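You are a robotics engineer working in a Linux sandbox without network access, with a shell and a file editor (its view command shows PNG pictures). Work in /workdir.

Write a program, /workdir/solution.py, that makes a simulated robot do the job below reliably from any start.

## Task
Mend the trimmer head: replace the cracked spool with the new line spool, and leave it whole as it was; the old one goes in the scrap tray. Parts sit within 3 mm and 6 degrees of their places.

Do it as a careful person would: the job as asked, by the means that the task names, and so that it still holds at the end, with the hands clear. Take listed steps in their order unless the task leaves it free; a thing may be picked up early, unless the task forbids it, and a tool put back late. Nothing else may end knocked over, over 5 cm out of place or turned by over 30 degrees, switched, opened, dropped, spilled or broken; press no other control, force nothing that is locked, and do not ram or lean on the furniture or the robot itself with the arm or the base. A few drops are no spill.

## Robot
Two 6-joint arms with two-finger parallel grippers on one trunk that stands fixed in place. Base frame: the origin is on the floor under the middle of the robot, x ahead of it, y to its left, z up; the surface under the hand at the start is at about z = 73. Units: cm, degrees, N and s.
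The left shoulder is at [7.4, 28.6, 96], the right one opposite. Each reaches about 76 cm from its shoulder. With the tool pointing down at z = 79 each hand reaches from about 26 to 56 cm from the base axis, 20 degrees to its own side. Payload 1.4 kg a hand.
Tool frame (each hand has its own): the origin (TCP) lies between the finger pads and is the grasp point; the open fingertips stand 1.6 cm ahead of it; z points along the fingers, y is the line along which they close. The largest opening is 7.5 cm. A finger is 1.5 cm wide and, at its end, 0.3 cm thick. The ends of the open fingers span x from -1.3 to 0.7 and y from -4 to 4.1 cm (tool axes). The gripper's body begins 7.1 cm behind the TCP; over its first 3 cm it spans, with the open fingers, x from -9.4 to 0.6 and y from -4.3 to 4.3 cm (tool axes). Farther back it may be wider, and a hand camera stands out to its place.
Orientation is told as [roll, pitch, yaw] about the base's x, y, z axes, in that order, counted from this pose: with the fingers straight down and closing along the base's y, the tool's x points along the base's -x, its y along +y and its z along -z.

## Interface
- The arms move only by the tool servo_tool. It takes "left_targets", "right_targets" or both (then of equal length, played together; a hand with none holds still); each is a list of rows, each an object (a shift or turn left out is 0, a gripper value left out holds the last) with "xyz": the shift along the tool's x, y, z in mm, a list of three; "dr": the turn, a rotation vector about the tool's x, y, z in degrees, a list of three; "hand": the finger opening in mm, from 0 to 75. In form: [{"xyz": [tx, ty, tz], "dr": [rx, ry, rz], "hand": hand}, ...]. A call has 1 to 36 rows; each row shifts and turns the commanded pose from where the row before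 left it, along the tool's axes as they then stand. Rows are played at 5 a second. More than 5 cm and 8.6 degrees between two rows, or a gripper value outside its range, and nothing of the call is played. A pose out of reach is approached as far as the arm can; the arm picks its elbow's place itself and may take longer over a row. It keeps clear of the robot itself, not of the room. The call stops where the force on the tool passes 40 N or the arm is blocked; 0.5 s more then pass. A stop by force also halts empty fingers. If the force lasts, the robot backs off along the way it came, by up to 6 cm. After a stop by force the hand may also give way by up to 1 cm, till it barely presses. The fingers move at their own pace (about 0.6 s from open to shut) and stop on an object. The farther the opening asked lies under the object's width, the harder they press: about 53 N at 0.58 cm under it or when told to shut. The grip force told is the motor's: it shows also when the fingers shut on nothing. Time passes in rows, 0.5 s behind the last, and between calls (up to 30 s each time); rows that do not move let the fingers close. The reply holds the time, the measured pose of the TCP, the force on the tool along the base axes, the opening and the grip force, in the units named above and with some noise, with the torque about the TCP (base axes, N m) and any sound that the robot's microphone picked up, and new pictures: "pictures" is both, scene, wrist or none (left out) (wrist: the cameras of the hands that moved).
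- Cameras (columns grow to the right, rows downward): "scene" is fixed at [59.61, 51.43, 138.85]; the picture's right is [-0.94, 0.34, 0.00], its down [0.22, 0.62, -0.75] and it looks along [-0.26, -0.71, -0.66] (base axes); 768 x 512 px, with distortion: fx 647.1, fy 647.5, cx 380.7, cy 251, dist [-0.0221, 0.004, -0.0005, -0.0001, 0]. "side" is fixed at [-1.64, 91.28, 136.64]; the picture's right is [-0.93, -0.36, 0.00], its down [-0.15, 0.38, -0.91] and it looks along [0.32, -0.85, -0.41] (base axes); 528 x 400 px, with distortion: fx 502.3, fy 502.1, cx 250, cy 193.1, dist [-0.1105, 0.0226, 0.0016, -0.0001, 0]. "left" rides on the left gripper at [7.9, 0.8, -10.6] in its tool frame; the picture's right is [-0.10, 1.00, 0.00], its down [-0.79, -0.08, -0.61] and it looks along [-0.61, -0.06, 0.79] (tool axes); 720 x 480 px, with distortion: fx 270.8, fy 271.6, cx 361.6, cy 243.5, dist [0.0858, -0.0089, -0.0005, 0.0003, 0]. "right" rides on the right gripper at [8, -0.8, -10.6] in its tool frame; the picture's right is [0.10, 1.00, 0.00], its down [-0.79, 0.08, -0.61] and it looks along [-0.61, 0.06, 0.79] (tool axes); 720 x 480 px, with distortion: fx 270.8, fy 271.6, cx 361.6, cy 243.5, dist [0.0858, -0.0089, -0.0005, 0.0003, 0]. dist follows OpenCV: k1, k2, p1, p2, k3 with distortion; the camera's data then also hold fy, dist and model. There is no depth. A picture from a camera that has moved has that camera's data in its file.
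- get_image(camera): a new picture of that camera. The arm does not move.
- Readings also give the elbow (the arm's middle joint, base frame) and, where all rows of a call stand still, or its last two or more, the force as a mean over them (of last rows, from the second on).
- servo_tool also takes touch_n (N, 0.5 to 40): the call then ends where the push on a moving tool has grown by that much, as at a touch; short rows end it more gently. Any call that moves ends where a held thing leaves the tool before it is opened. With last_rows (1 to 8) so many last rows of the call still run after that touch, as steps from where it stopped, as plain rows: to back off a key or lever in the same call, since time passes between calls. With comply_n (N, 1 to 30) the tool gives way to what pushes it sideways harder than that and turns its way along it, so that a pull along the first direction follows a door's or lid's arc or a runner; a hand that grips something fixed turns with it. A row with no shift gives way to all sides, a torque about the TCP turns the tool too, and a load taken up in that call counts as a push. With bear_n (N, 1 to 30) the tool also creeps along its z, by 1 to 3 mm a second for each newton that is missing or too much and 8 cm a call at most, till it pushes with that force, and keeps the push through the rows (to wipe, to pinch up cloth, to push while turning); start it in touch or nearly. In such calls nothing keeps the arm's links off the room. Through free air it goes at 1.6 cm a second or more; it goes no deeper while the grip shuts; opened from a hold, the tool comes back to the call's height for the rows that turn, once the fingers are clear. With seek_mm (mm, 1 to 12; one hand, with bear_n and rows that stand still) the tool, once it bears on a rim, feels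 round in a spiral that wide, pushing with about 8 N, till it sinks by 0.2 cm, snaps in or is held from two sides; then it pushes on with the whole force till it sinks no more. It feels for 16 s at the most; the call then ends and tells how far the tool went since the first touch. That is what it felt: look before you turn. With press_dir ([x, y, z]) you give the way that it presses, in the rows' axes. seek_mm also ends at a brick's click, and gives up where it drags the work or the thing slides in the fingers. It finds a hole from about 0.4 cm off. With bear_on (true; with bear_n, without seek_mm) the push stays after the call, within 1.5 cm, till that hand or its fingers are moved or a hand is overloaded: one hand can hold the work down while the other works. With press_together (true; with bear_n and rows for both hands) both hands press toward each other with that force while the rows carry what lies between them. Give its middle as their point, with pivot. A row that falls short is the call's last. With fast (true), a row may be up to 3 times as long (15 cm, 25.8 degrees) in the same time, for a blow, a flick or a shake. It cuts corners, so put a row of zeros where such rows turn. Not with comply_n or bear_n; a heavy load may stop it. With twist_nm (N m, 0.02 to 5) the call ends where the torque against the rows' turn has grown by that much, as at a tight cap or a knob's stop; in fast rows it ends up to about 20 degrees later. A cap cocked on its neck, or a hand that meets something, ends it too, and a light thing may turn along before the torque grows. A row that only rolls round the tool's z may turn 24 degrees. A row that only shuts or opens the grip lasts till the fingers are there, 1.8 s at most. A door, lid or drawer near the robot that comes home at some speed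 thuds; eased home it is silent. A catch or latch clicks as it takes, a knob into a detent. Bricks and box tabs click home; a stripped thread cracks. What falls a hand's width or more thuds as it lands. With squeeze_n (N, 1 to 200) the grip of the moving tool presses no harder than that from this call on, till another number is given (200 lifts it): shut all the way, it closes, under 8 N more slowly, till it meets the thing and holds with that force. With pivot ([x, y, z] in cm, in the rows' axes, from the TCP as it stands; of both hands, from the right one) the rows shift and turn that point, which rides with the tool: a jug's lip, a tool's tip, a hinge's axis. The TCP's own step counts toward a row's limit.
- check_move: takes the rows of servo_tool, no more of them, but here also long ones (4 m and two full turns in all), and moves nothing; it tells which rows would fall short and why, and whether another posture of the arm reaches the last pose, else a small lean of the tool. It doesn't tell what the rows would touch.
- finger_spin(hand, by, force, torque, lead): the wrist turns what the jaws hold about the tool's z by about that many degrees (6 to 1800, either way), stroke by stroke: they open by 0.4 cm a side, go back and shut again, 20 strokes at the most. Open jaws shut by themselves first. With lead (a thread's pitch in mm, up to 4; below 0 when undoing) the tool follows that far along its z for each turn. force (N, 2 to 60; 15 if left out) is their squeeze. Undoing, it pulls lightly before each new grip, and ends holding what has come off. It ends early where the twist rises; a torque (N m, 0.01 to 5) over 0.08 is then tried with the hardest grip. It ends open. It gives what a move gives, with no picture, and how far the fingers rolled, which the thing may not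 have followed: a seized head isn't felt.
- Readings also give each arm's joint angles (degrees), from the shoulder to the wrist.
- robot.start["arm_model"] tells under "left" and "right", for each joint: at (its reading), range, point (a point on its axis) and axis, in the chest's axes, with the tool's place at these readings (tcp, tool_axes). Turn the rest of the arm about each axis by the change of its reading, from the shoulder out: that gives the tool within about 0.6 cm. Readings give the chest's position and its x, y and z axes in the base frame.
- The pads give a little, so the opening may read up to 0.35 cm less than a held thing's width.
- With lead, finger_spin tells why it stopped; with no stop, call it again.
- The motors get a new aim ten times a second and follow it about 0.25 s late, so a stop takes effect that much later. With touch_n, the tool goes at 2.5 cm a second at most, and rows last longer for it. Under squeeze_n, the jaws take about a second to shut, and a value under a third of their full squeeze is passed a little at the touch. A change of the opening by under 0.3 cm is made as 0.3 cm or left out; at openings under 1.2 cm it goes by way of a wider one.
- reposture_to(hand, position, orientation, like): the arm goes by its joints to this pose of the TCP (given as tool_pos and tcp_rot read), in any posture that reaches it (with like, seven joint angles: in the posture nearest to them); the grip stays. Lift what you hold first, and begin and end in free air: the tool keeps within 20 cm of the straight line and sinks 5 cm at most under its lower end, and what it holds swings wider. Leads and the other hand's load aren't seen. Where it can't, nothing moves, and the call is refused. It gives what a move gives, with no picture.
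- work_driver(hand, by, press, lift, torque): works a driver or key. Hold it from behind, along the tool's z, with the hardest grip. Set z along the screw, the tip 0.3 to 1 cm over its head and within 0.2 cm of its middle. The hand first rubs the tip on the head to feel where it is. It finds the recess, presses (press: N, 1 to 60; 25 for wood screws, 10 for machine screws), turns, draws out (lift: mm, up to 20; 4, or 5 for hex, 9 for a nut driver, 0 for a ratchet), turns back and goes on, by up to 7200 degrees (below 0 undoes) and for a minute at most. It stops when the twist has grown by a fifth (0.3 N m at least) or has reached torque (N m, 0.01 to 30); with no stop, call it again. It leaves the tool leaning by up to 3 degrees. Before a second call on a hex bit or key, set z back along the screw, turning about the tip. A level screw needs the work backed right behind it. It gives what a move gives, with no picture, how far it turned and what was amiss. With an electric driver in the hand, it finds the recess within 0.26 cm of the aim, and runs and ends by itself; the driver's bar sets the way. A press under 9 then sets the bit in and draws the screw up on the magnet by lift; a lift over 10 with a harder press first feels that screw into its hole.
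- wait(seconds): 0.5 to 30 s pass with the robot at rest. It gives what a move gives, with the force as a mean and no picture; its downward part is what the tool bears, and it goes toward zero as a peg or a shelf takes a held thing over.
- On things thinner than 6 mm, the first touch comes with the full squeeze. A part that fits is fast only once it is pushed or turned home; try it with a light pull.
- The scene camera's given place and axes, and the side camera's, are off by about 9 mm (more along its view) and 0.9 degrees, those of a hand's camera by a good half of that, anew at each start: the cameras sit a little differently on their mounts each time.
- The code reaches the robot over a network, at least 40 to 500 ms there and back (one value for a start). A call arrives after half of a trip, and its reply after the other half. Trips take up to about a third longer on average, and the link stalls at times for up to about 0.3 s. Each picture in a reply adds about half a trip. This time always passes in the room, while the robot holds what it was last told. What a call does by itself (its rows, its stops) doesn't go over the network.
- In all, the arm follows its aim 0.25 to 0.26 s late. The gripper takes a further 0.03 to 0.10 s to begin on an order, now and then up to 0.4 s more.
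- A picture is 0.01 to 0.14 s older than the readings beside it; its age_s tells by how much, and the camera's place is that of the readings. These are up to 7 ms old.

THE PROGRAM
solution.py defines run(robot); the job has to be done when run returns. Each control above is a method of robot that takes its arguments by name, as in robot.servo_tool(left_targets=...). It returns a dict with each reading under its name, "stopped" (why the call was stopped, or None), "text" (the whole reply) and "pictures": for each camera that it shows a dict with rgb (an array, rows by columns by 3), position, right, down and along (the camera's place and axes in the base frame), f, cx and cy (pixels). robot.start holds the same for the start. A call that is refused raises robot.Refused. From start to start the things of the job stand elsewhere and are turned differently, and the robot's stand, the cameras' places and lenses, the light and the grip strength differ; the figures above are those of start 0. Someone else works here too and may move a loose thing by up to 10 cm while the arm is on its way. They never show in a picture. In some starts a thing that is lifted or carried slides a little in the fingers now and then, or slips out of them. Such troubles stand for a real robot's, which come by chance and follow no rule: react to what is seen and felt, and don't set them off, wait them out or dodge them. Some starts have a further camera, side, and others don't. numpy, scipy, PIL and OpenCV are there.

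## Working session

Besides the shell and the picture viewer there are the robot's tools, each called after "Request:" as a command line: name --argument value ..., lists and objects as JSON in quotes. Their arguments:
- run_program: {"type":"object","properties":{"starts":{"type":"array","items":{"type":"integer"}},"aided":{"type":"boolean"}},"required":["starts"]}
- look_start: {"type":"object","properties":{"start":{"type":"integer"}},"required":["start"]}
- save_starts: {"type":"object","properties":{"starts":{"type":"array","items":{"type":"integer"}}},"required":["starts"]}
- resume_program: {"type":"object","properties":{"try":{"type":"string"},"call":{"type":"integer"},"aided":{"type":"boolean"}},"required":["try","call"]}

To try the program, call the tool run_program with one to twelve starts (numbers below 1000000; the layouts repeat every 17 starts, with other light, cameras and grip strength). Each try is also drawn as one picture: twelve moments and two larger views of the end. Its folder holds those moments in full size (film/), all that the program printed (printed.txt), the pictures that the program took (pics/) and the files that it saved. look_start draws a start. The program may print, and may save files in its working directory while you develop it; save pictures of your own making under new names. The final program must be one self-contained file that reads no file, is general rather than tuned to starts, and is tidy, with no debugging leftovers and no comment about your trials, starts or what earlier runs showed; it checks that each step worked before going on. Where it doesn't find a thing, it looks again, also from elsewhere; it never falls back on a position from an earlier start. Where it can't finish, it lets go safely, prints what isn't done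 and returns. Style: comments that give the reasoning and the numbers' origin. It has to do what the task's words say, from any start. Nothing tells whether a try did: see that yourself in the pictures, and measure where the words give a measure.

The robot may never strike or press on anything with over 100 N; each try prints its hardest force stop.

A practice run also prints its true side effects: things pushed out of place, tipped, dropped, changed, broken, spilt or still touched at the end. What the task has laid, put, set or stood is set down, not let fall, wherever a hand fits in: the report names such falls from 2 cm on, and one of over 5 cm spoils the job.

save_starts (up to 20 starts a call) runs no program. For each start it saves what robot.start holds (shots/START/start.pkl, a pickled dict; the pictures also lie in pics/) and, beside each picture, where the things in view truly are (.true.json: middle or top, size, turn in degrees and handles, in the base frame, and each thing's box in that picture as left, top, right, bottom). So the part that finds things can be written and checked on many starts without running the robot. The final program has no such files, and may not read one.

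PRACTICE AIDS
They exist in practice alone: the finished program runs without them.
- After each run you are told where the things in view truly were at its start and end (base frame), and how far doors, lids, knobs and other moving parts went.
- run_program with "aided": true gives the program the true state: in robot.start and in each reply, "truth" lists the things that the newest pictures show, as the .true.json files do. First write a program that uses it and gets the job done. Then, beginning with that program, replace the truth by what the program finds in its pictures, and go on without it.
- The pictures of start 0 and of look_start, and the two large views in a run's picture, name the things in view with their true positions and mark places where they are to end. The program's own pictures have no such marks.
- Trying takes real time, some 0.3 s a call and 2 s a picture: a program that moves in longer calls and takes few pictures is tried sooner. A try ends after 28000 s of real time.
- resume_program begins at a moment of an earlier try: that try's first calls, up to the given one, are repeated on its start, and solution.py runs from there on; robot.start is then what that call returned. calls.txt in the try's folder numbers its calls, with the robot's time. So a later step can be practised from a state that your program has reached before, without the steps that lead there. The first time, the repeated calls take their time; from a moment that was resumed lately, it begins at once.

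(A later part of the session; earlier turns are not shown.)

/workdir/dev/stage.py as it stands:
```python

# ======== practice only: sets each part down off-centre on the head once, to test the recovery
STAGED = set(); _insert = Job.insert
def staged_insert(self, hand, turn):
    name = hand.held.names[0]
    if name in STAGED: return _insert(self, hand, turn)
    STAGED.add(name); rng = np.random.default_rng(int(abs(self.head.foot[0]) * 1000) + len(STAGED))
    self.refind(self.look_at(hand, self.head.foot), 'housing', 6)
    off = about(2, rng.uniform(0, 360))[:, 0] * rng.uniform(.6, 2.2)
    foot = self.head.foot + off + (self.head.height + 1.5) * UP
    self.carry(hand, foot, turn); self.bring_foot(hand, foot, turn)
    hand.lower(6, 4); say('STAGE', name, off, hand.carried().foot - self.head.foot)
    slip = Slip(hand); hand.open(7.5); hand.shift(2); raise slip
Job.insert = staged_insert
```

```bash
cd /workdir/dev; ls; wc -l p1_vision.py p2_hand.py p3_job.py dbg.py stage.py build.sh; cat build.sh; cat p1_vision.py
```

```text
build.sh
c1.py
c2.py
c3.py
dbg.py
dv.py
e1.py
e2.py
e3.py
e4.py
e5.py
e6.py
ex.py
fing.py
lg.py
mont.py
p1_old.py
p1_vision.py
p2_hand.py
p2_old.py
p3_job.py
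p3_old.py
sm.py
st.py
stage.py
t1.py
t10.py
t2.py
t3.py
t4.py
t5.py
t6.py
t7.py
t8.py
t9.py
tails.py
tr.sh
u.py
vis0.py
wd.py
  503 p1_vision.py
  196 p2_hand.py
  611 p3_job.py
   59 dbg.py
   14 stage.py
    1 build.sh
 1384 total
cd /workdir/dev; cat p1_vision.py p2_hand.py p3_job.py dbg.py > ../solution.py; python -m py_compile ../solution.py && rm -rf ../__pycache__
"""Mends a line trimmer's head: swaps its cracked spool for the new one and puts it together again.

The head is a stack, as its leaflet shows: housing, spool, bump knob and a cover that snaps on. Cover and knob
are parked on the board, the cracked spool is set into the scrap tray, then new spool, knob and cover go in,
and the cover is pressed home and tried with a light pull.

The arms' readings are off by millimetres and degrees, which is more than the parts' play. All parts are round,
so their outlines are fitted to the hand cameras' pictures instead. A held part and the housing are fitted in
the same picture, so that the errors of arm and camera drop out of the distance between them.

Each step is chosen from the state that was last seen. A slip or a moved thing thus needs no plan of its own:
the robot looks again and goes on from there. Units are cm, degrees and N.
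"""
from contextlib import suppress

import cv2
import numpy as np
from scipy.spatial.transform import Rotation, Slerp

# ---------------------------------------------------------------- the things

UP = np.array([0., 0., 1.])
BOARD_Z = 74.2  # the bench at about 73 plus the 1.2 cm board; each hand refines it from what stands there
TRAY_HALF = np.array([7.5, 6.25])  # the tray measures 15 x 12.5 x 2.8, with its floor 0.4 over the board
TRAY_RIM, TRAY_FLOOR = 2.8, .4
# The slab that carries the arms, measured in the pictures. It hides the near ground and is not to be hit.
SLAB_LOW, SLAB_HIGH = np.array([-7.5, -44., 83.5]), np.array([16.5, 44., 88.])

# A tone is (log red/green, log green/blue, log brightness): light and colour cast only shift it. TONES gives
# each material as the cameras show it, less the board's wood. Shadows make brightness the least sure of the three.
WOOD, GREEN, RED, BLUE, LINE, PALE, GREY, BLACK, STEEL, FINGER, HIDDEN = range(11)
TONES = np.array([[0, 0, 0], [-.35, .03, -.15], [.7, -.2, -.2], [-.55, -.7, -.2], [.6, .35, -.45],
                  [-.17, -.22, .2], [-.2, -.33, -.3], [-.16, -.25, -1.], [-.18, -.25, .2], [0, 0, -.7]])
TONE_SPREAD = np.array([.08, .08, .4])
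BOARD_TONE = np.array([.23, .39])  # the wood's own two colour ratios; a camera's cast shifts them by about 0.1
LOOKS_LIKE = np.array([WOOD, GREEN, RED, BLUE, RED, GREY, GREY, GREY, GREY])  # each material's colour class


def spool_outline(body, line):
    """Two flanges with the wound line between them, and the hub on top."""
    return [(.94, 0, body), (4, 0, body), (4, .35, body), (3.8, .35, line), (3.8, 2.1, body), (4, 2.1, body),
            (4, 2.37, body), (1.57, 2.37, body), (1.57, 4.1, body), (.94, 4.1, body), (.94, 0, body)]


# Each part's section, measured in close pictures: (radius, height, material from here to the next corner).
OUTLINES = {name: np.array(line, float) for name, line in {
    'housing': [(0, 0, GREY), (6.8, 0, GREY), (6.8, 1.36, GREY), (6.55, 1.67, GREY), (2, 1.67, BLACK),
                (2, 3.02, BLACK), (5.05, 3.02, BLACK), (5.05, 5.3, BLACK), (4.6, 5.3, BLACK), (4.6, 6.4, BLACK),
                (4.4, 6.4, BLACK), (4.4, 3.35, BLACK), (.83, 3.35, BLACK), (.83, 5.95, STEEL), (0, 5.95, STEEL)],
    'cover': [(4.8, 0, GREEN), (5.1, 0, GREEN), (5.1, 1.12, GREEN), (4.95, 1.33, GREEN), (2.88, 1.33, GREEN),
              (2.88, 2.7, GREEN), (2.47, 2.7, GREEN), (2.47, 1.1, GREEN), (4.8, 1.1, GREEN), (4.8, 0, GREEN)],
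    'knob': [(0, 0, RED), (2.8, 0, RED), (2.8, .2, RED), (2.4, .2, RED), (2.4, 3.04, RED), (1.9, 3.6, RED),
             (0, 3.6, RED)],
    'new spool': spool_outline(BLUE, LINE),
    'cracked spool': spool_outline(PALE, PALE)}.items()}
# The height of each part's foot over the housing's when it sits in its place.
SEAT = {'housing': 0., 'cracked spool': 3.42, 'new spool': 3.42, 'knob': 5.8, 'cover': 5.4}
# Colours, radius and height of the widest face, by which each part is first spotted.
DISCS = {'housing': ((GREY, BLUE, RED), 6.8, 1.), 'cover': ((GREEN,), 5.1, .9), 'knob': ((RED,), 2.8, 1.6),
         'new spool': ((BLUE,), 4., 2.4), 'cracked spool': ((GREY,), 4., 2.4)}

# A finger's silhouette as the hand's camera sees it (tool axes, y counted from the pad), scaled to the
# gripper's data: 1.5 cm wide, with its tip 1.6 cm ahead of the TCP.
FINGERTIP = np.array([(-1.03, 0, 1.), (-.8, 0, 1.18), (-.61, 0, 1.42), (-.33, 0, 1.54), (-.04, 0, 1.6),
                      (.33, 0, 1.54), (.66, .02, 1.5), (.66, .24, 1.48), (.63, .31, 1.3), (.62, .37, 1.07),
                      (.63, .45, .52), (.64, .53, .03), (.61, .62, -.36), (.6, .7, -.8), (.6, .81, -1.21)])
FINGER_ROOT = np.array([(.65, .9, -1.5), (-3.4, 0, -1.5), (.65, 0, -1.5), (.65, 3.5, -4.8), (-9.4, 0, -6.5),
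                        (.65, 3.5, -7), (-4, 0, -7)])


# ---------------------------------------------------------------- geometry

def unit(v):
    return v / np.linalg.norm(v, axis=-1, keepdims=True)


def angle(a, b):
    return np.degrees(np.arccos(np.clip(a @ b, -1, 1)))


def apart(a, b):
    """Distance on the level, whatever the heights."""
    return np.linalg.norm(a[..., :2] - b[..., :2], axis=-1)


def turn_onto(a, b):
    """The smallest rotation that takes direction a to direction b."""
    return Rotation.from_rotvec(np.cross(a, b) / np.sinc(angle(a, b) / 180)).as_matrix()


def about(axis, degrees):
    """Rotation matrices about one of the base's axes (0, 1, 2), for one angle or an array of them."""
    vectors = np.asarray(degrees, float)[..., None] * np.eye(3)[axis]
    return Rotation.from_rotvec(vectors.reshape(-1, 3), degrees=True).as_matrix().reshape(vectors.shape + (3,))


def frame_of(axis):
    """Some right-handed frame with this axis as its z."""
    x = unit(np.cross([0., 1., 0.] if abs(axis[1]) < .9 else [1., 0., 0.], axis))
    return np.column_stack([x, np.cross(axis, x), axis])


def ring(middle, radius, count):
    a = np.linspace(0, 2 * np.pi, count, endpoint=False)
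    return middle + radius * np.column_stack([np.cos(a), np.sin(a), 0 * a])


def level_grid(step):
    """Points of all the ground that the arms can reach, as rows along y and columns along x."""
    return np.stack(np.meshgrid(np.arange(-15, 80, step), np.arange(-70, 75, step)), -1)


def at_height(xy, z):
    xy = np.asarray(xy, float)[..., :2]
    return np.concatenate([xy, np.full(xy.shape[:-1] + (1,), float(z))], -1)


def from_slab(points):
    return apart(points, points[..., :2].clip(SLAB_LOW[:2], SLAB_HIGH[:2]))


# ---------------------------------------------------------------- seeing

def tone(rgb):
    log = np.log(rgb + 8.)  # the 8 keeps the grain of dark pixels from swinging the ratios
    return np.stack([log[..., 0] - log[..., 1], log[..., 1] - log[..., 2], np.log(rgb.mean(-1) + 8.)], -1)


class View:
    """A picture with its camera model. hand is the Hand that took it, or None for a fixed camera."""

    def __init__(self, pic, hand=None):
        self.hand = hand
        self.rgb = np.asarray(pic['rgb'], np.float32)
        self.pos = np.array(pic['position'], float)
        self.axes = np.array([pic['right'], pic['down'], pic['along']], float)
        self.f = np.array([pic['f'], pic.get('fy', pic['f'])], float)
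        self.centre = np.array([pic['cx'], pic['cy']], float)
        self.dist = np.array(pic.get('dist', np.zeros(5)), float)
        self.clear = np.ones(self.rgb.shape[:2], np.uint8)
        self._colours = None

    def swing(self, turn, pivot):
        self.pos, self.axes = pivot + turn @ (self.pos - pivot), self.axes @ turn.T

    def _warp(self, q):
        """OpenCV's distortion. The radius is capped just beyond the corners, lest far points fold back in."""
        k1, k2, p1, p2, k3 = self.dist
        x, y = q[..., 0], q[..., 1]
        r = np.minimum(x * x + y * y, 3.)
        g = 1 + r * (k1 + r * (k2 + r * k3))
        return np.stack([x * g + 2 * p1 * x * y + p2 * (r + 2 * x * x),
                         y * g + p1 * (r + 2 * y * y) + 2 * p2 * x * y], -1)

    def project(self, points):
        c = (points - self.pos) @ self.axes.T
        return self._warp(c[..., :2] / np.maximum(c[..., 2:], 1e-3)) * self.f + self.centre

    def rays(self, px):
        seen = (px - self.centre) / self.f
        q = seen.copy()
        for _ in range(8):
            q += .85 * (seen - self._warp(q))
        return unit(np.concatenate([q, np.ones_like(q[..., :1])], -1) @ self.axes)

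    def sample(self, px, image):
        px = np.clip(px, -9, 9999).astype(np.float32)
        return cv2.remap(image, px[..., 0], px[..., 1], cv2.INTER_LINEAR)

    def pixel(self, px, image):
        h, w = self.clear.shape
        i = np.rint(np.clip(px, 0, [w - 1, h - 1])).astype(int)
        return image[i[..., 1], i[..., 0]]

    def shows(self, px, points):
        """Which points lie in the picture, neither behind the fingers nor behind the slab."""
        ray = points - self.pos + 1e-9
        near, far = (SLAB_LOW - 1 - self.pos) / ray, (SLAB_HIGH + [1, 1, 0] - self.pos) / ray
        enter, leave = np.minimum(near, far).max(-1), np.maximum(near, far).min(-1)
        inside = (px > 2).all(-1) & (px < np.array(self.clear.shape[::-1]) - 3).all(-1)
        return inside & (self.pixel(px, self.clear) > 0) & ~((enter < leave) & (enter < 1) & (leave > 0))

    def hide_fingers(self, tcp, R, opening):
        """Masks both fingers, and all below the row where the gripper's own parts begin to fill the picture."""
        for side in (1, -1):
            for shape in (np.vstack([FINGERTIP, FINGER_ROOT[:3]]), FINGER_ROOT):
                px = self.project(tcp + (shape + [0, opening / 2, 0]) * [1, side, 1] @ R.T)
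                cv2.fillConvexPoly(self.clear, cv2.convexHull(np.rint(px).astype(np.int32)), 0)
        self.clear[int(self.project(tcp + R @ [.65, 0, -4.])[1]):] = 0
        self.clear = cv2.erode(self.clear, np.ones((5, 5), np.uint8))

    def board_tone(self, tones):
        """The commonest colour of the ground in front of the robot among those near BOARD_TONE. The bench is
        greyer and other wood is redder, each by 0.2 or more."""
        ground = at_height(level_grid(1.5)[15:-8, 12:52], BOARD_Z)
        px = self.project(ground)
        t = self.pixel(px, tones)[self.shows(px, ground)]
        t = np.vstack([t[t[:, 2] > np.log(40), :2], BOARD_TONE])  # darker pixels have no telling colour
        some = t[::len(t) // 300 + 1]
        crowd = (np.linalg.norm(some[:, None] - some, axis=-1) < .05).sum(1)
        wood = some[(crowd * np.exp(-(np.linalg.norm(some - BOARD_TONE, axis=1) / .12) ** 2)).argmax()]
        return np.median(t[np.linalg.norm(t - wood, axis=1) < .07], 0)

    def colours(self):
        """Each pixel's colour class, judged against the board so that the camera's cast drops out.
        The borders lie between the materials' TONES."""
        if self._colours is None:
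            tones = tone(cv2.GaussianBlur(self.rgb, (0, 0), 1.2))
            u, v = np.moveaxis(tones[..., :2] - self.board_tone(tones), -1, 0)
            warmth, redness = u + v, u - .6 * v
            self._colours = np.select(
                [(warmth < -.75) & (redness < .3), (redness > .27) & (warmth > -.3),
                 (redness < -.17) & (warmth > -.55), (warmth > -.17) & (np.abs(redness) < .12)],
                [BLUE, RED, GREEN, WOOD], GREY)
        return self._colours

    def colour_at(self, points):
        px = self.project(points)
        return np.where(self.shows(px, points), self.pixel(px, self.colours()), HIDDEN)


class Body:
    """One round part, or the housing with the parts seated in it: the middle of its foot and its axis."""

    def __init__(self, names, foot, axis=UP):
        self.names, self.foot, self.axis = list(names), np.array(foot, float), np.array(axis, float)
        self.name = self.names[0]
        lines = [OUTLINES[n] + [0, SEAT[n] - SEAT[self.name], 0] for n in self.names]
        self.faces = np.vstack([np.hstack([line[:-1, :2], line[1:, :2], line[:-1, 2:]]) for line in lines])
        self.radius, self.height = self.faces[:, :2].max(0)

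    def cast(self, origin, rays):
        """Distance and material at which each ray first meets a face. Every face is taken as a cone."""
        F = frame_of(self.axis)
        o, d = (origin - self.foot) @ F, (rays @ F)[..., None, :]
        r0, z0, r1, z1, material = self.faces.T
        z1 = np.where(np.abs(z1 - z0) < 1e-3, z0 + 1e-3, z1)
        k = (r1 - r0) / (z1 - z0)
        m, n = r0 + k * (o[2] - z0), k * d[..., 2]
        a = d[..., 0] ** 2 + d[..., 1] ** 2 - n * n + 1e-12
        b = o[0] * d[..., 0] + o[1] * d[..., 1] - m * n
        disc = b * b - a * (o[0] ** 2 + o[1] ** 2 - m * m)
        root, best = np.sqrt(np.maximum(disc, 0)), np.full(a.shape, np.inf)
        for t in ((-b - root) / a, (-b + root) / a):
            s = (o[2] + t * d[..., 2] - z0) / (z1 - z0)
            best = np.minimum(best, np.where((disc > 0) & (t > 0) & (s >= 0) & (s <= 1), t, np.inf))
        depth = best.min(-1)
        return depth, np.where(np.isfinite(depth), material[best.argmin(-1)], WOOD).astype(int)

    def contour(self, view, others):
        """The visible edges: points, their pixels and normals, and the material due on either side."""
        F = frame_of(self.axis)
        o = (view.pos - self.foot) @ F
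        scale, off_axis = view.f[0] / np.linalg.norm(o), np.hypot(*o[:2])
        points, tangents = [], []
        for r, z, r1, z1, _ in self.faces:
            if r > 0:  # each corner of the section is a circle, sampled about every 3 pixels
                circle = ring(0, 1, int(np.clip(2 * r * scale, 24, 120)))
                points.append(r * circle + z * UP)
                tangents.append(np.cross(UP, circle))
            if r == r1 and abs(z1 - z) > .9 and off_axis > r:  # a wall shows two straight flanks
                h = np.linspace(z, z1, int(3 * abs(z1 - z)) + 2)[1:-1]
                for a in np.arctan2(o[1], o[0]) + np.array([-1, 1]) * np.arccos(r / off_axis):
                    points.append([r * np.cos(a), r * np.sin(a), 0] + h[:, None] * UP)
                    tangents.append(np.tile(UP, (len(h), 1)))
        X = np.vstack(points) @ F.T + self.foot
        px = view.project(X)
        normal = unit(view.project(X + .01 * np.vstack(tangents) @ F.T) - px + 1e-9)[:, ::-1] * [1, -1]
        spots = px[:, None] + np.array([-2.5, -.15, .15, 2.5])[:, None] * normal[:, None]
        rays = view.rays(np.clip(spots, -50, 2 * view.centre + 50))
        rays = np.concatenate([rays, unit(X - view.pos)[:, None]], 1)
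        depth, material = self.cast(view.pos, rays)
        for other in others:
            d, m = other.cast(view.pos, rays)
            depth, material = np.minimum(depth, d), np.where(d < depth, m, material)
        # An edge is of use if nothing hides it and no other change of material lies within the lens's blur.
        keep = (depth[:, 4] > np.linalg.norm(X - view.pos, axis=1) - .04) & view.shows(spots, X[:, None]).all(1)
        keep &= (material[:, 0] == material[:, 1]) & (material[:, 2] == material[:, 3])
        return X[keep], px[keep], normal[keep], material[keep][:, 1:3]


def edge_response(view, px, normal, sides, reach):
    """How much of the expected step in tone there is along each normal, in half pixels up to reach."""
    t = np.arange(-2 * reach - 6, 2 * reach + 7) / 2
    line = px[:, None] + t[:, None] * normal[:, None]
    along = (normal[:, ::-1] * [-1, 1])[:, None]
    rgb = sum(view.sample(line + k * along, view.rgb) for k in (-1, 0, 1)) / 3
    crease = sides[:, 0] == sides[:, 1]
    step = TONES[sides[:, 1]] - TONES[sides[:, 0]] + 1e-3 * crease[:, None]
    w = step / TONE_SPREAD ** 2
    tones = tone(rgb)
    change = (tones[:, 8:-4] + tones[:, 9:-3] - tones[:, 4:-8] - tones[:, 3:-9]) / 2
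    rise = np.einsum('ntc,nc->nt', change, w / (w * step).sum(1, keepdims=True)) * ~crease[:, None]
    # Only shading tells a crease, or the pale spool from steel, and it may go either way.
    shading = np.abs(change[..., 2]) / TONE_SPREAD[2] * (crease | (sides == PALE).any(1))[:, None]
    # Glare bleaches a colour, but leaves it brighter than the black housing.
    glare = .4 * change[..., 2] * np.diff(-1. * (sides == BLACK))
    return t[6:-6], np.maximum.reduce([rise, shading, glare]), rgb


def trust(sides):
    """The weight of an edge. A crease counts less than a change of colour, but not on the pale spool,
    which has little else."""
    return np.where((sides[:, 0] == sides[:, 1]) & (sides[:, 0] != PALE), .3, 1)


def find_edges(view, px, normal, sides, reach):
    """Offset in pixels of the real edge along each normal, and the weight that it deserves."""
    t, response, rgb = edge_response(view, px, normal, sides, reach)
    rows = np.arange(len(px))
    response = response * ((response >= np.roll(response, 1, 1)) & (response >= np.roll(response, -1, 1)))
    response[:, [0, -1]] = 0
    i = (response * np.exp(-(t / reach) ** 2)).argmax(1)
    # The fraction of a pixel comes from the mix of channels that best ignores shading on both sides.
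    local = rgb[rows[:, None], i[:, None] + np.arange(13)].astype(float)
    A, B = local[:, 1:3].mean(1), local[:, 10:12].mean(1)
    cov = 9 * np.eye(3) + .05 * (A[:, :, None] * A[:, None] + B[:, :, None] * B[:, None])
    signal = np.einsum('ntc,nc->nt', local, np.linalg.solve(cov, (B - A)[..., None])[..., 0])
    slope = np.maximum(signal[:, 2:] - signal[:, :-2], 0) ** 2 + 1e-12
    offset = t[i] + (slope * (np.arange(11) - 5) / 2).sum(1) / slope.sum(1)
    # A tenth of the expected step may be grain; four tenths is a sure edge.
    return offset, np.clip((response[rows, i] - .1) / .3, 0, 1) * trust(sides)


def edge_jacobian(view, X, px, normal, moves):
    """How many pixels each edge point goes along its normal for a unit of each move."""
    return np.column_stack([((view.project(X + 1e-3 * m) - px) * normal).sum(1) / 1e-3 for m in moves])


def robust_step(J, offset, weight, slack, prior, gone):
    """Least squares that lets go of edges over slack pixels off. Neighbouring edge points err
    together, so each counts as if it were good to 1.5 px only."""
    move = np.zeros(J.shape[1])
    for _ in range(6):
        w = weight / (1 + ((offset - J @ move) / slack) ** 2) / 1.5 ** 2
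        move = np.linalg.solve(J.T @ (J * w[:, None]) + prior, J.T @ (w * offset) - prior @ gone)
    return move


def slide(view, body, others, reach):
    """Shifts the body by up to reach pixels, and nearer or farther, to where its outline meets the most edges."""
    X, px, normal, sides = body.contour(view, others)
    if len(X) < 20:
        return
    t, response, _ = edge_response(view, px, normal, sides, 2 * reach)
    response = np.minimum(response, .7) * trust(sides)[:, None]
    sight = X.mean(0) - view.pos
    across = np.arange(-reach, reach + .1) / view.f[0]
    grid = np.stack(np.meshgrid(across, across, np.linspace(-.006, .006, 7) * reach), -1).reshape(-1, 3)
    grid = grid @ frame_of(unit(sight)).T * np.linalg.norm(sight)
    shift = grid @ edge_jacobian(view, X, px, normal, np.eye(3)).T
    i = np.clip(np.rint(2 * (shift - t[0])), 0, len(t) - 1).astype(int)
    body.foot = body.foot + grid[response[np.arange(len(X)), i].sum(1).argmax()]


def fit(view, body, others, shift, tilt, reach):
    """Moves the body onto its edges in the picture. shift (cm), tilt (degrees) and reach (pixels) say how far
    off it may be. Returns the share of its outline that was found within a pixel: over 0.6 for a right fit in
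    fair light, and under 0.5 for a wrong one."""
    prior = np.diag(1 / np.r_[np.broadcast_to(shift, 3), np.radians([tilt, tilt])] ** 2)
    foot, axis = body.foot.copy(), body.axis.copy()
    slide(view, body, others, reach)
    for span, slack in ((5, 2.), (4, 1.2), (3, .8), (2, .5), (2, .5)):
        X, px, normal, sides = body.contour(view, others)
        if len(X) < 20:
            return 0.
        offset, weight = find_edges(view, px, normal, sides, span)
        F = frame_of(body.axis)[:, :2]
        J = edge_jacobian(view, X, px, normal, [*np.eye(3), *(np.cross(e, X - body.foot) for e in F.T)])
        gone = np.r_[body.foot - foot, np.cross(axis, body.axis) @ F]
        move = robust_step(J, offset, weight, slack, prior, gone)
        body.foot = body.foot + move[:3]
        body.axis = Rotation.from_rotvec(F @ move[3:]).apply(body.axis)
    border = trust(sides) == 1
    return ((weight > .3) & (np.abs(offset - J @ move) < 1))[border].sum() / max(border.sum(), 40)


def colour_match(view, body, others):
    """The share of the body's visible surface that has the colour it should have, and the share of
    the body that is in view."""
    middle = body.foot + body.axis * body.height / 2
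    g = np.linspace(-1, 1, 31) * np.hypot(body.radius, body.height / 2)
    points = middle + np.stack(np.meshgrid(g, g, [0]), -1).reshape(-1, 3) @ frame_of(unit(middle - view.pos)).T
    rays = unit(points - view.pos)
    depth, due = body.cast(view.pos, rays)
    seen, on_body = view.colour_at(points), np.isfinite(depth)
    visible = on_body & (seen != HIDDEN)
    for other in others:
        visible &= other.cast(view.pos, rays)[0] > depth
    right = (seen == LOOKS_LIKE[due]) & visible
    return right.sum() / max(visible.sum(), 10), visible.sum() / max(on_body.sum(), 1)


def total(image, kernel):
    """The sum under the kernel, at each place of the image."""
    return cv2.filter2D(image.astype(np.float32), -1, kernel.astype(np.float32), borderType=cv2.BORDER_CONSTANT)


def in_sight(view, points, others):
    """Which of these points the picture shows, with none of the bodies in the way."""
    shown = view.shows(view.project(points), points)
    rays = unit(points - view.pos)
    for other in others:
        miss = np.linalg.norm(np.cross(rays, other.foot - view.pos), axis=-1)
        close = shown & (miss < other.radius + other.height)
        shown[close] = np.isinf(other.cast(view.pos, rays[close])[0])
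    return shown


def likely_places(view, names, z, others):
    """The feet of up to three discs of the right colour and size, for a body that stands at z.
    The picture is laid flat at the height of the body's widest face, where that face is a circle."""
    colours, radius, height = DISCS[names[0]]
    widest = radius
    if names[1:] and names[-1] == 'cover':  # the closed head is told by its top, which has the plainer colours
        colours, radius, height = (GREEN, RED), DISCS['cover'][1], SEAT['cover'] + 1.3
    step = .4
    grid = level_grid(step)
    points = at_height(grid, z + height)
    shown = in_sight(view, points, others)
    seen = np.where(shown, view.colour_at(points), HIDDEN)

    def share(mask, inner, outer):
        r = np.hypot(*np.meshgrid(*[np.arange(-outer // step, outer // step + 1) * step] * 2))
        kernel = (r >= inner) & (r <= outer)
        return total(mask, kernel) / np.maximum(total(shown, kernel), .35 * kernel.sum())

    # The colour should fill the disc and end at its edge. Wood round it tells it from the leaflet's drawings.
    mine = np.isin(seen, colours)
    inside = share(mine, 0, radius)
    score = inside - share(mine, radius + .2, radius + 1.7) + .5 * share(seen == WOOD, widest + .5, widest + 3.5)
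    score[inside < .4] = 0
    places = []
    while len(places) < 3 and score.max() > .5:
        xy = grid.reshape(-1, 2)[score.argmax()]
        places.append(at_height(xy, z))
        score[apart(grid, xy) < radius / 2] = 0
    return places


def find_tray(view, z, others):
    """(score, middle, yaw) of the best rim-sized rectangle with edges all round, wood beside it and none in it.
    Bare steel has no colour of its own, so this goes by shape, in the picture laid flat at the rim's height."""
    step = .45
    grid = level_grid(step)
    rim = at_height(grid, z + TRAY_RIM)
    shown = in_sight(view, rim, others)
    wood = (view.colour_at(rim) == WOOD) & shown
    light = view.sample(view.project(rim), cv2.GaussianBlur(tone(view.rgb)[..., 2], (0, 0), .8))
    slope = np.stack(np.gradient(light)[::-1], -1)
    offsets = np.stack(np.meshgrid(*[np.arange(-26, 27) * step] * 2), -1)

    def share(count, kernel):
        return count / np.maximum(total(shown, kernel), .6 * kernel.sum())

    def best_at(yaw):
        axes = about(2, yaw)[:2, :2]
        q = np.abs(offsets @ axes) - TRAY_HALF
        d = q.max(-1)
        line = (np.abs(d + .1) < step / 2) & (q.min(-1) < -1.3)  # the rim without its rounded corners
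        across, on_rim = np.abs(slope @ axes), 0
        for k in (0, 1):  # an edge counts if brightness changes by 5 % across this side and little along it
            edge = cv2.dilate(((across[..., k] - 2 * across[..., 1 - k]) / .05).clip(0, 1), np.ones((2, 2)))
            on_rim = on_rim + total(edge * shown, line & (q.argmax(-1) == k))
        # The tray may stand at the board's corner, so wood is asked for beside one long and one short side only.
        beside = [(d > 0) & (d < 1.2) & (q[..., k] < -1.3) for k in (0, 1)]
        on_board = np.minimum(*[share(total(wood, strip), strip) for strip in beside]).clip(0, .6) / .6
        score = share(on_rim, line) * np.sqrt(on_board) - 4 * total(wood, d < -.3) / (d < -.3).sum()
        return score.max(), grid.reshape(-1, 2)[score.argmax()], yaw

    coarse = max((best_at(yaw) for yaw in range(-90, 90, 6)), key=lambda found: found[0])
    return max((coarse, best_at(coarse[2] - 2), best_at(coarse[2] + 2)), key=lambda found: found[0])


def finger_shift(view, tcp, R, opening):
    """Where the fingertips show in the picture against where they should (tool axes), and the share of their
    outline that was found. This is the error of the camera's mount as far as it bears on a grip."""
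    k = np.arange(0, len(FINGERTIP) - 1, 1 / 3) + 1 / 6
    along = np.diff(FINGERTIP, axis=0)[k.astype(int)]
    points = FINGERTIP[k.astype(int)] + (k % 1)[:, None] * along + [0, opening / 2, 0]
    points, along = np.vstack([points, points * [1, -1, 1]]) @ R.T, np.vstack([along, along * [-1, 1, -1]]) @ R.T
    roll = np.cross(view.axes[2], points)
    sides = np.tile([FINGER, WOOD], (len(points), 1))

    def outline(shift):
        X = tcp + points + shift[:3] + shift[3] * roll
        px = view.project(X)
        return X, px, unit(view.project(X + .01 * along) - px)[:, ::-1] * [1, -1]

    # The mount is off by about 5 mm and half a degree, so a search over 2 cm covers it.
    light = cv2.GaussianBlur(tone(view.rgb)[..., 2], (0, 0), .8)
    across = np.arange(-2, 2.01, .1)
    grid = np.stack(np.meshgrid(across, across, np.arange(-2, 2.1, .25)), -1).reshape(-1, 3) @ view.axes
    px, normal = view.project(tcp + points[::2] + grid[:, None]), outline(np.zeros(4))[2][::2]
    contrast = view.sample(px + 1.5 * normal, light) - view.sample(px - 1.5 * normal, light)
    shift = np.r_[grid[np.clip(contrast, -.1, .3).mean(1).argmax()], 0]
    for span, slack in ((4, 1.5), (3, .8), (2, .5), (2, .5)):
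        X, px, normal = outline(shift)
        offset, weight = find_edges(view, px, normal, sides, span)
        J = edge_jacobian(view, X, px, normal, [*np.eye(3), roll])
        move = robust_step(J, offset, weight, slack, np.diag([1, 1, 1, 1e4]), shift)
        shift = shift + move
    return shift[:3] @ R, np.mean((weight > .3) & (np.abs(offset - J @ move) < .8))
```

```bash
cd /workdir/dev; cat p2_hand.py
```

```text
# ---------------------------------------------------------------- one arm

DOWN = np.diag([-1., 1., -1.])  # the tool's axes at roll, pitch and yaw 0
# The arm's build, from robot.start['arm_model']: the wrist in tool axes, the shoulder as (radius, height) from
# the arm's upright axis, the links' lengths, and how far the wrist may bend and twist.
WRIST = np.array([-4.3, 0., -16.65])
SHOULDER, UPPER_ARM, FOREARM, LAST_LINK = (2., 96.), 26.4, 25.2, 7.4
MOST_BEND, MOST_TWIST = 102., 95.

PAD = 1.  # a part is held this far ahead of the TCP, as neck and hub are only 1.4 and 1.7 cm high
# Per part: the height of the grip over its foot (cover's neck, knob's wall, spool's hub), its width there, and
# the opening to come in with. That leaves about 1 cm a side, and at a hub it stays inside the housing's rim.
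GRIPS = {'cover': (2.18, 5.72, 7.5), 'knob': (1.6, 4.75, 7.2),
         'new spool': (3.22, 3.13, 5.6), 'cracked spool': (3.22, 3.13, 5.6)}
WIDE_OPEN = 7.5


class Setback(Exception):
    """A step did not go as planned; the job goes on from what a new look shows."""


class Slip(Setback):
    """The fingers have lost their part."""

    def __init__(self, part):
        super().__init__(f'the {part.name} slipped from the fingers')
        self.part = part


class GiveUp(Exception):
    """The job cannot be finished."""


class Hand:
    """One arm with its gripper and camera."""

    def __init__(self, robot, side):
        self.robot, self.side = robot, side
        self.base = np.array(robot.start['arm_model'][side]['point'][0][:2])
        self.level, self.levelled = np.eye(3), False  # the tool's true tilt against its reading
        self.floor = BOARD_Z  # the board's height as this arm reads it
        self.mount, self.mount_score = np.zeros(3), 0.
        self.held = None  # the part in the fingers, in tool axes
        self.gripped_as = None  # the tool's orientation when it took the part
        self.resting = False
        self.read(robot.start)

    def read(self, reply):
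        self.tcp = np.array(reply[self.side + '_tool_pos'], float)
        self.reading = Rotation.from_euler('xyz', reply[self.side + '_tcp_rot'], degrees=True).as_matrix() @ DOWN
        self.opening = reply[self.side + '_opening']
        self.force = np.array(reply[self.side + '_contact_force'], float)

    def bearing(self, point):
        """The direction of a point from the arm's upright axis."""
        return np.degrees(np.arctan2(point[..., 1] - self.base[1], point[..., 0] - self.base[0]))

    def around(self, bearing, radius, z):
        return at_height(self.base, z) + radius * about(2, bearing)[:, 0]

    def correction(self, tcp):
        """The tilt's error lies in the joints beyond the first, so it swings round with the arm."""
        turn = about(2, self.bearing(tcp))
        return turn @ self.level @ turn.T

    @property
    def R(self):
        """The tool's true axes, as well as they are known."""
        return self.correction(self.tcp) @ self.reading

    def twist(self, tcp, R):
        """The tool's yaw against the arm's bearing."""
        return (np.degrees(np.arctan2(-R[..., 0, 1], R[..., 1, 1])) - self.bearing(tcp) + 180) % 360 - 180

    def reaches(self, tcp, R, spare):
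        """Whether the arm would get to these poses even if they lay spare cm farther out. Seen from the side
        it is a plane chain of three links, the last of which leans as the tool does."""
        wrist = tcp + R @ WRIST
        out = wrist[..., :2] - self.base
        pitch = np.arctan2((R[..., :2, 2] * unit(out)).sum(-1), -R[..., 2, 2])
        r = np.linalg.norm(out, axis=-1) + spare - SHOULDER[0] - LAST_LINK * np.sin(pitch)
        z = wrist[..., 2] - SHOULDER[1] + LAST_LINK * np.cos(pitch)
        d = np.hypot(r, z)
        cosine = (d * d + FOREARM ** 2 - UPPER_ARM ** 2) / (2 * d * FOREARM)
        bend = 180 - np.degrees(pitch + np.arctan2(r, z) + np.arccos(np.clip(cosine, -1, 1)))
        return (d > 15) & (d < UPPER_ARM + FOREARM) & (bend < MOST_BEND) & (abs(self.twist(wrist, R)) < MOST_TWIST)

    @staticmethod
    def outline(opening):
        """Corners of the fingers, the gripper's body and the camera (tool axes), from the gripper's data."""
        w = opening / 2
        half = np.array([(0, w + .3, 1.3), (.6, w + 1, -1.5), (-3.4, w + .5, -1.5), (.6, w + 3.3, -5),
                         (-5, w + 2, -5), (-9.4, 4.3, -6.5), (-9.4, 0, -6.5),
                         (6, 2.5, -8.8), (10, 2.5, -8.8), (10, 2.5, -12.5)])
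        return np.vstack([half, half * [1, -1, 1]])

    def hold(self, body):
        self.held = Body(body.names, (body.foot - self.tcp) @ self.R, body.axis @ self.R)

    def carried(self):
        """The held part in the base frame."""
        return Body(self.held.names, self.tcp + self.R @ self.held.foot, self.R @ self.held.axis)

    def upright(self, turn):
        """The orientation that holds the load upright, turned by so much since the grip."""
        return about(2, turn) @ turn_onto(self.gripped_as @ self.held.axis, UP) @ self.gripped_as

    def view(self):
        """A picture of the hand's camera, its pose mended by what is known of the hand's errors."""
        view = View(self.robot.get_image(camera=self.side)['pictures'][self.side], self)
        # The dark fingers show badly against some grounds, so the mount is measured anew till they show well.
        if self.opening > 7 and self.mount_score < .75:
            shift, score = finger_shift(view, self.tcp, self.reading, self.opening)
            if score > self.mount_score:
                self.mount, self.mount_score = shift, score
        view.pos -= self.reading @ self.mount
        view.swing(self.correction(self.tcp), self.tcp)
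        view.hide_fingers(self.tcp, self.R, self.opening)
        return view

    def level_by(self, view, body):
        """Takes a body that stands upright as the plumb line for the hand and for this picture."""
        swing, turn = turn_onto(body.axis, UP), about(2, self.bearing(self.tcp))
        self.level, self.levelled = turn.T @ swing @ turn @ self.level, True
        view.swing(swing, self.tcp)
        body.foot, body.axis = self.tcp + swing @ (body.foot - self.tcp), UP

    def play(self, rows, **options):
        """Plays rows. True if they ended at the touch that was asked for."""
        try:
            reply = self.robot.servo_tool(**{self.side + '_targets': rows}, **options)
        except self.robot.Refused as refusal:
            raise Setback(f'a move was refused: {refusal}') from refusal
        self.read(reply)
        self.resting = False
        stopped = reply['stopped'] or ''
        # The pads give by 0.35 cm at most, so fingers that are 0.6 cm closer than the part is wide are empty.
        if self.held and ('left the tool' in stopped or self.opening < GRIPS[self.held.name][1] - .6):
            part, self.held = self.carried(), None
            raise Slip(part)
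        if stopped and not ('touch_n' in options and 'as much as was asked' in stopped):
            raise Setback(stopped)
        return bool(stopped)

    def follow(self, poses, step=3.):
        """Goes through true poses in rows of step cm and 6 degrees at most; a row's limits are 5 and 8.6."""
        rows, tcp, R = [], self.tcp, self.reading
        for goal, axes in poses:
            turn = Rotation.from_matrix(R.T @ self.correction(goal).T @ axes).as_rotvec(degrees=True)
            n = int(max(np.linalg.norm(goal - tcp) / step, np.linalg.norm(turn) / 6)) + 1
            for _ in range(n):
                rows.append({'xyz': (10 * (goal - tcp) @ R / n).tolist(), 'dr': (turn / n).tolist()})
                R = R @ Rotation.from_rotvec(turn / n, degrees=True).as_matrix()
            tcp = goal
        rows.append({})  # a still row lets the arm catch up before a picture is taken
        for i in range(0, len(rows), 36):
            self.play(rows[i:i + 36])
        if np.linalg.norm(self.tcp - tcp) > 3:  # the soft joints account for 1 cm or so
            raise Setback(f'the {self.side} hand fell short of its aim')

    def move(self, tcp, R, step=1.):
        self.follow([(tcp, R)], step)

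    def bring_foot(self, foot, turn, step=1.):
        """Moves straight till the load stands upright with its foot there."""
        R = self.upright(turn)
        self.move(foot - R @ self.held.foot, R, step)

    def shift(self, dz, step=.25, **options):
        """Straight up or down with no correction sideways, so that a guided part is not forced."""
        n = min(int(abs(dz) / step) + 1, 36)
        return self.play([{'xyz': (10 * dz * self.reading[2] / n).tolist()}] * n, **options)

    def lower(self, depth, force=6):
        """Down by depth at most. True if something bears the hand or its load. 6 N is just over what the
        joints' friction adds to the reading on a slow, straight way."""
        return self.shift(-depth, touch_n=force)

    def close(self, squeeze):
        self.play([{'hand': 0}] + [{}] * 3, squeeze_n=squeeze)

    def open(self, width):
        self.held = None
        if abs(self.opening - width) > .3:  # the gripper makes no smaller change
            self.play([{'hand': 10 * width}, {}])

    def arc(self, tcp, R, bulge):
        """Poses on the way to (tcp, R) round the arm's own axis, which keeps them all in reach."""
        ends = np.array([(self.bearing(p), apart(p, self.base), p[2]) for p in (self.tcp, tcp)])
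        turns = Rotation.from_matrix(about(2, -ends[:, 0]) @ np.array([self.R, R]))
        s = np.linspace(0, 1, int(np.linalg.norm(tcp - self.tcp) / 2.4) + 2)
        way = ends[0] + s[:, None] * (ends[1] - ends[0])
        way[:, 1] += bulge * np.sin(np.pi * s)
        return np.array([self.around(*p) for p in way]), about(2, way[:, 0]) @ Slerp([0, 1], turns)(s).as_matrix()
```

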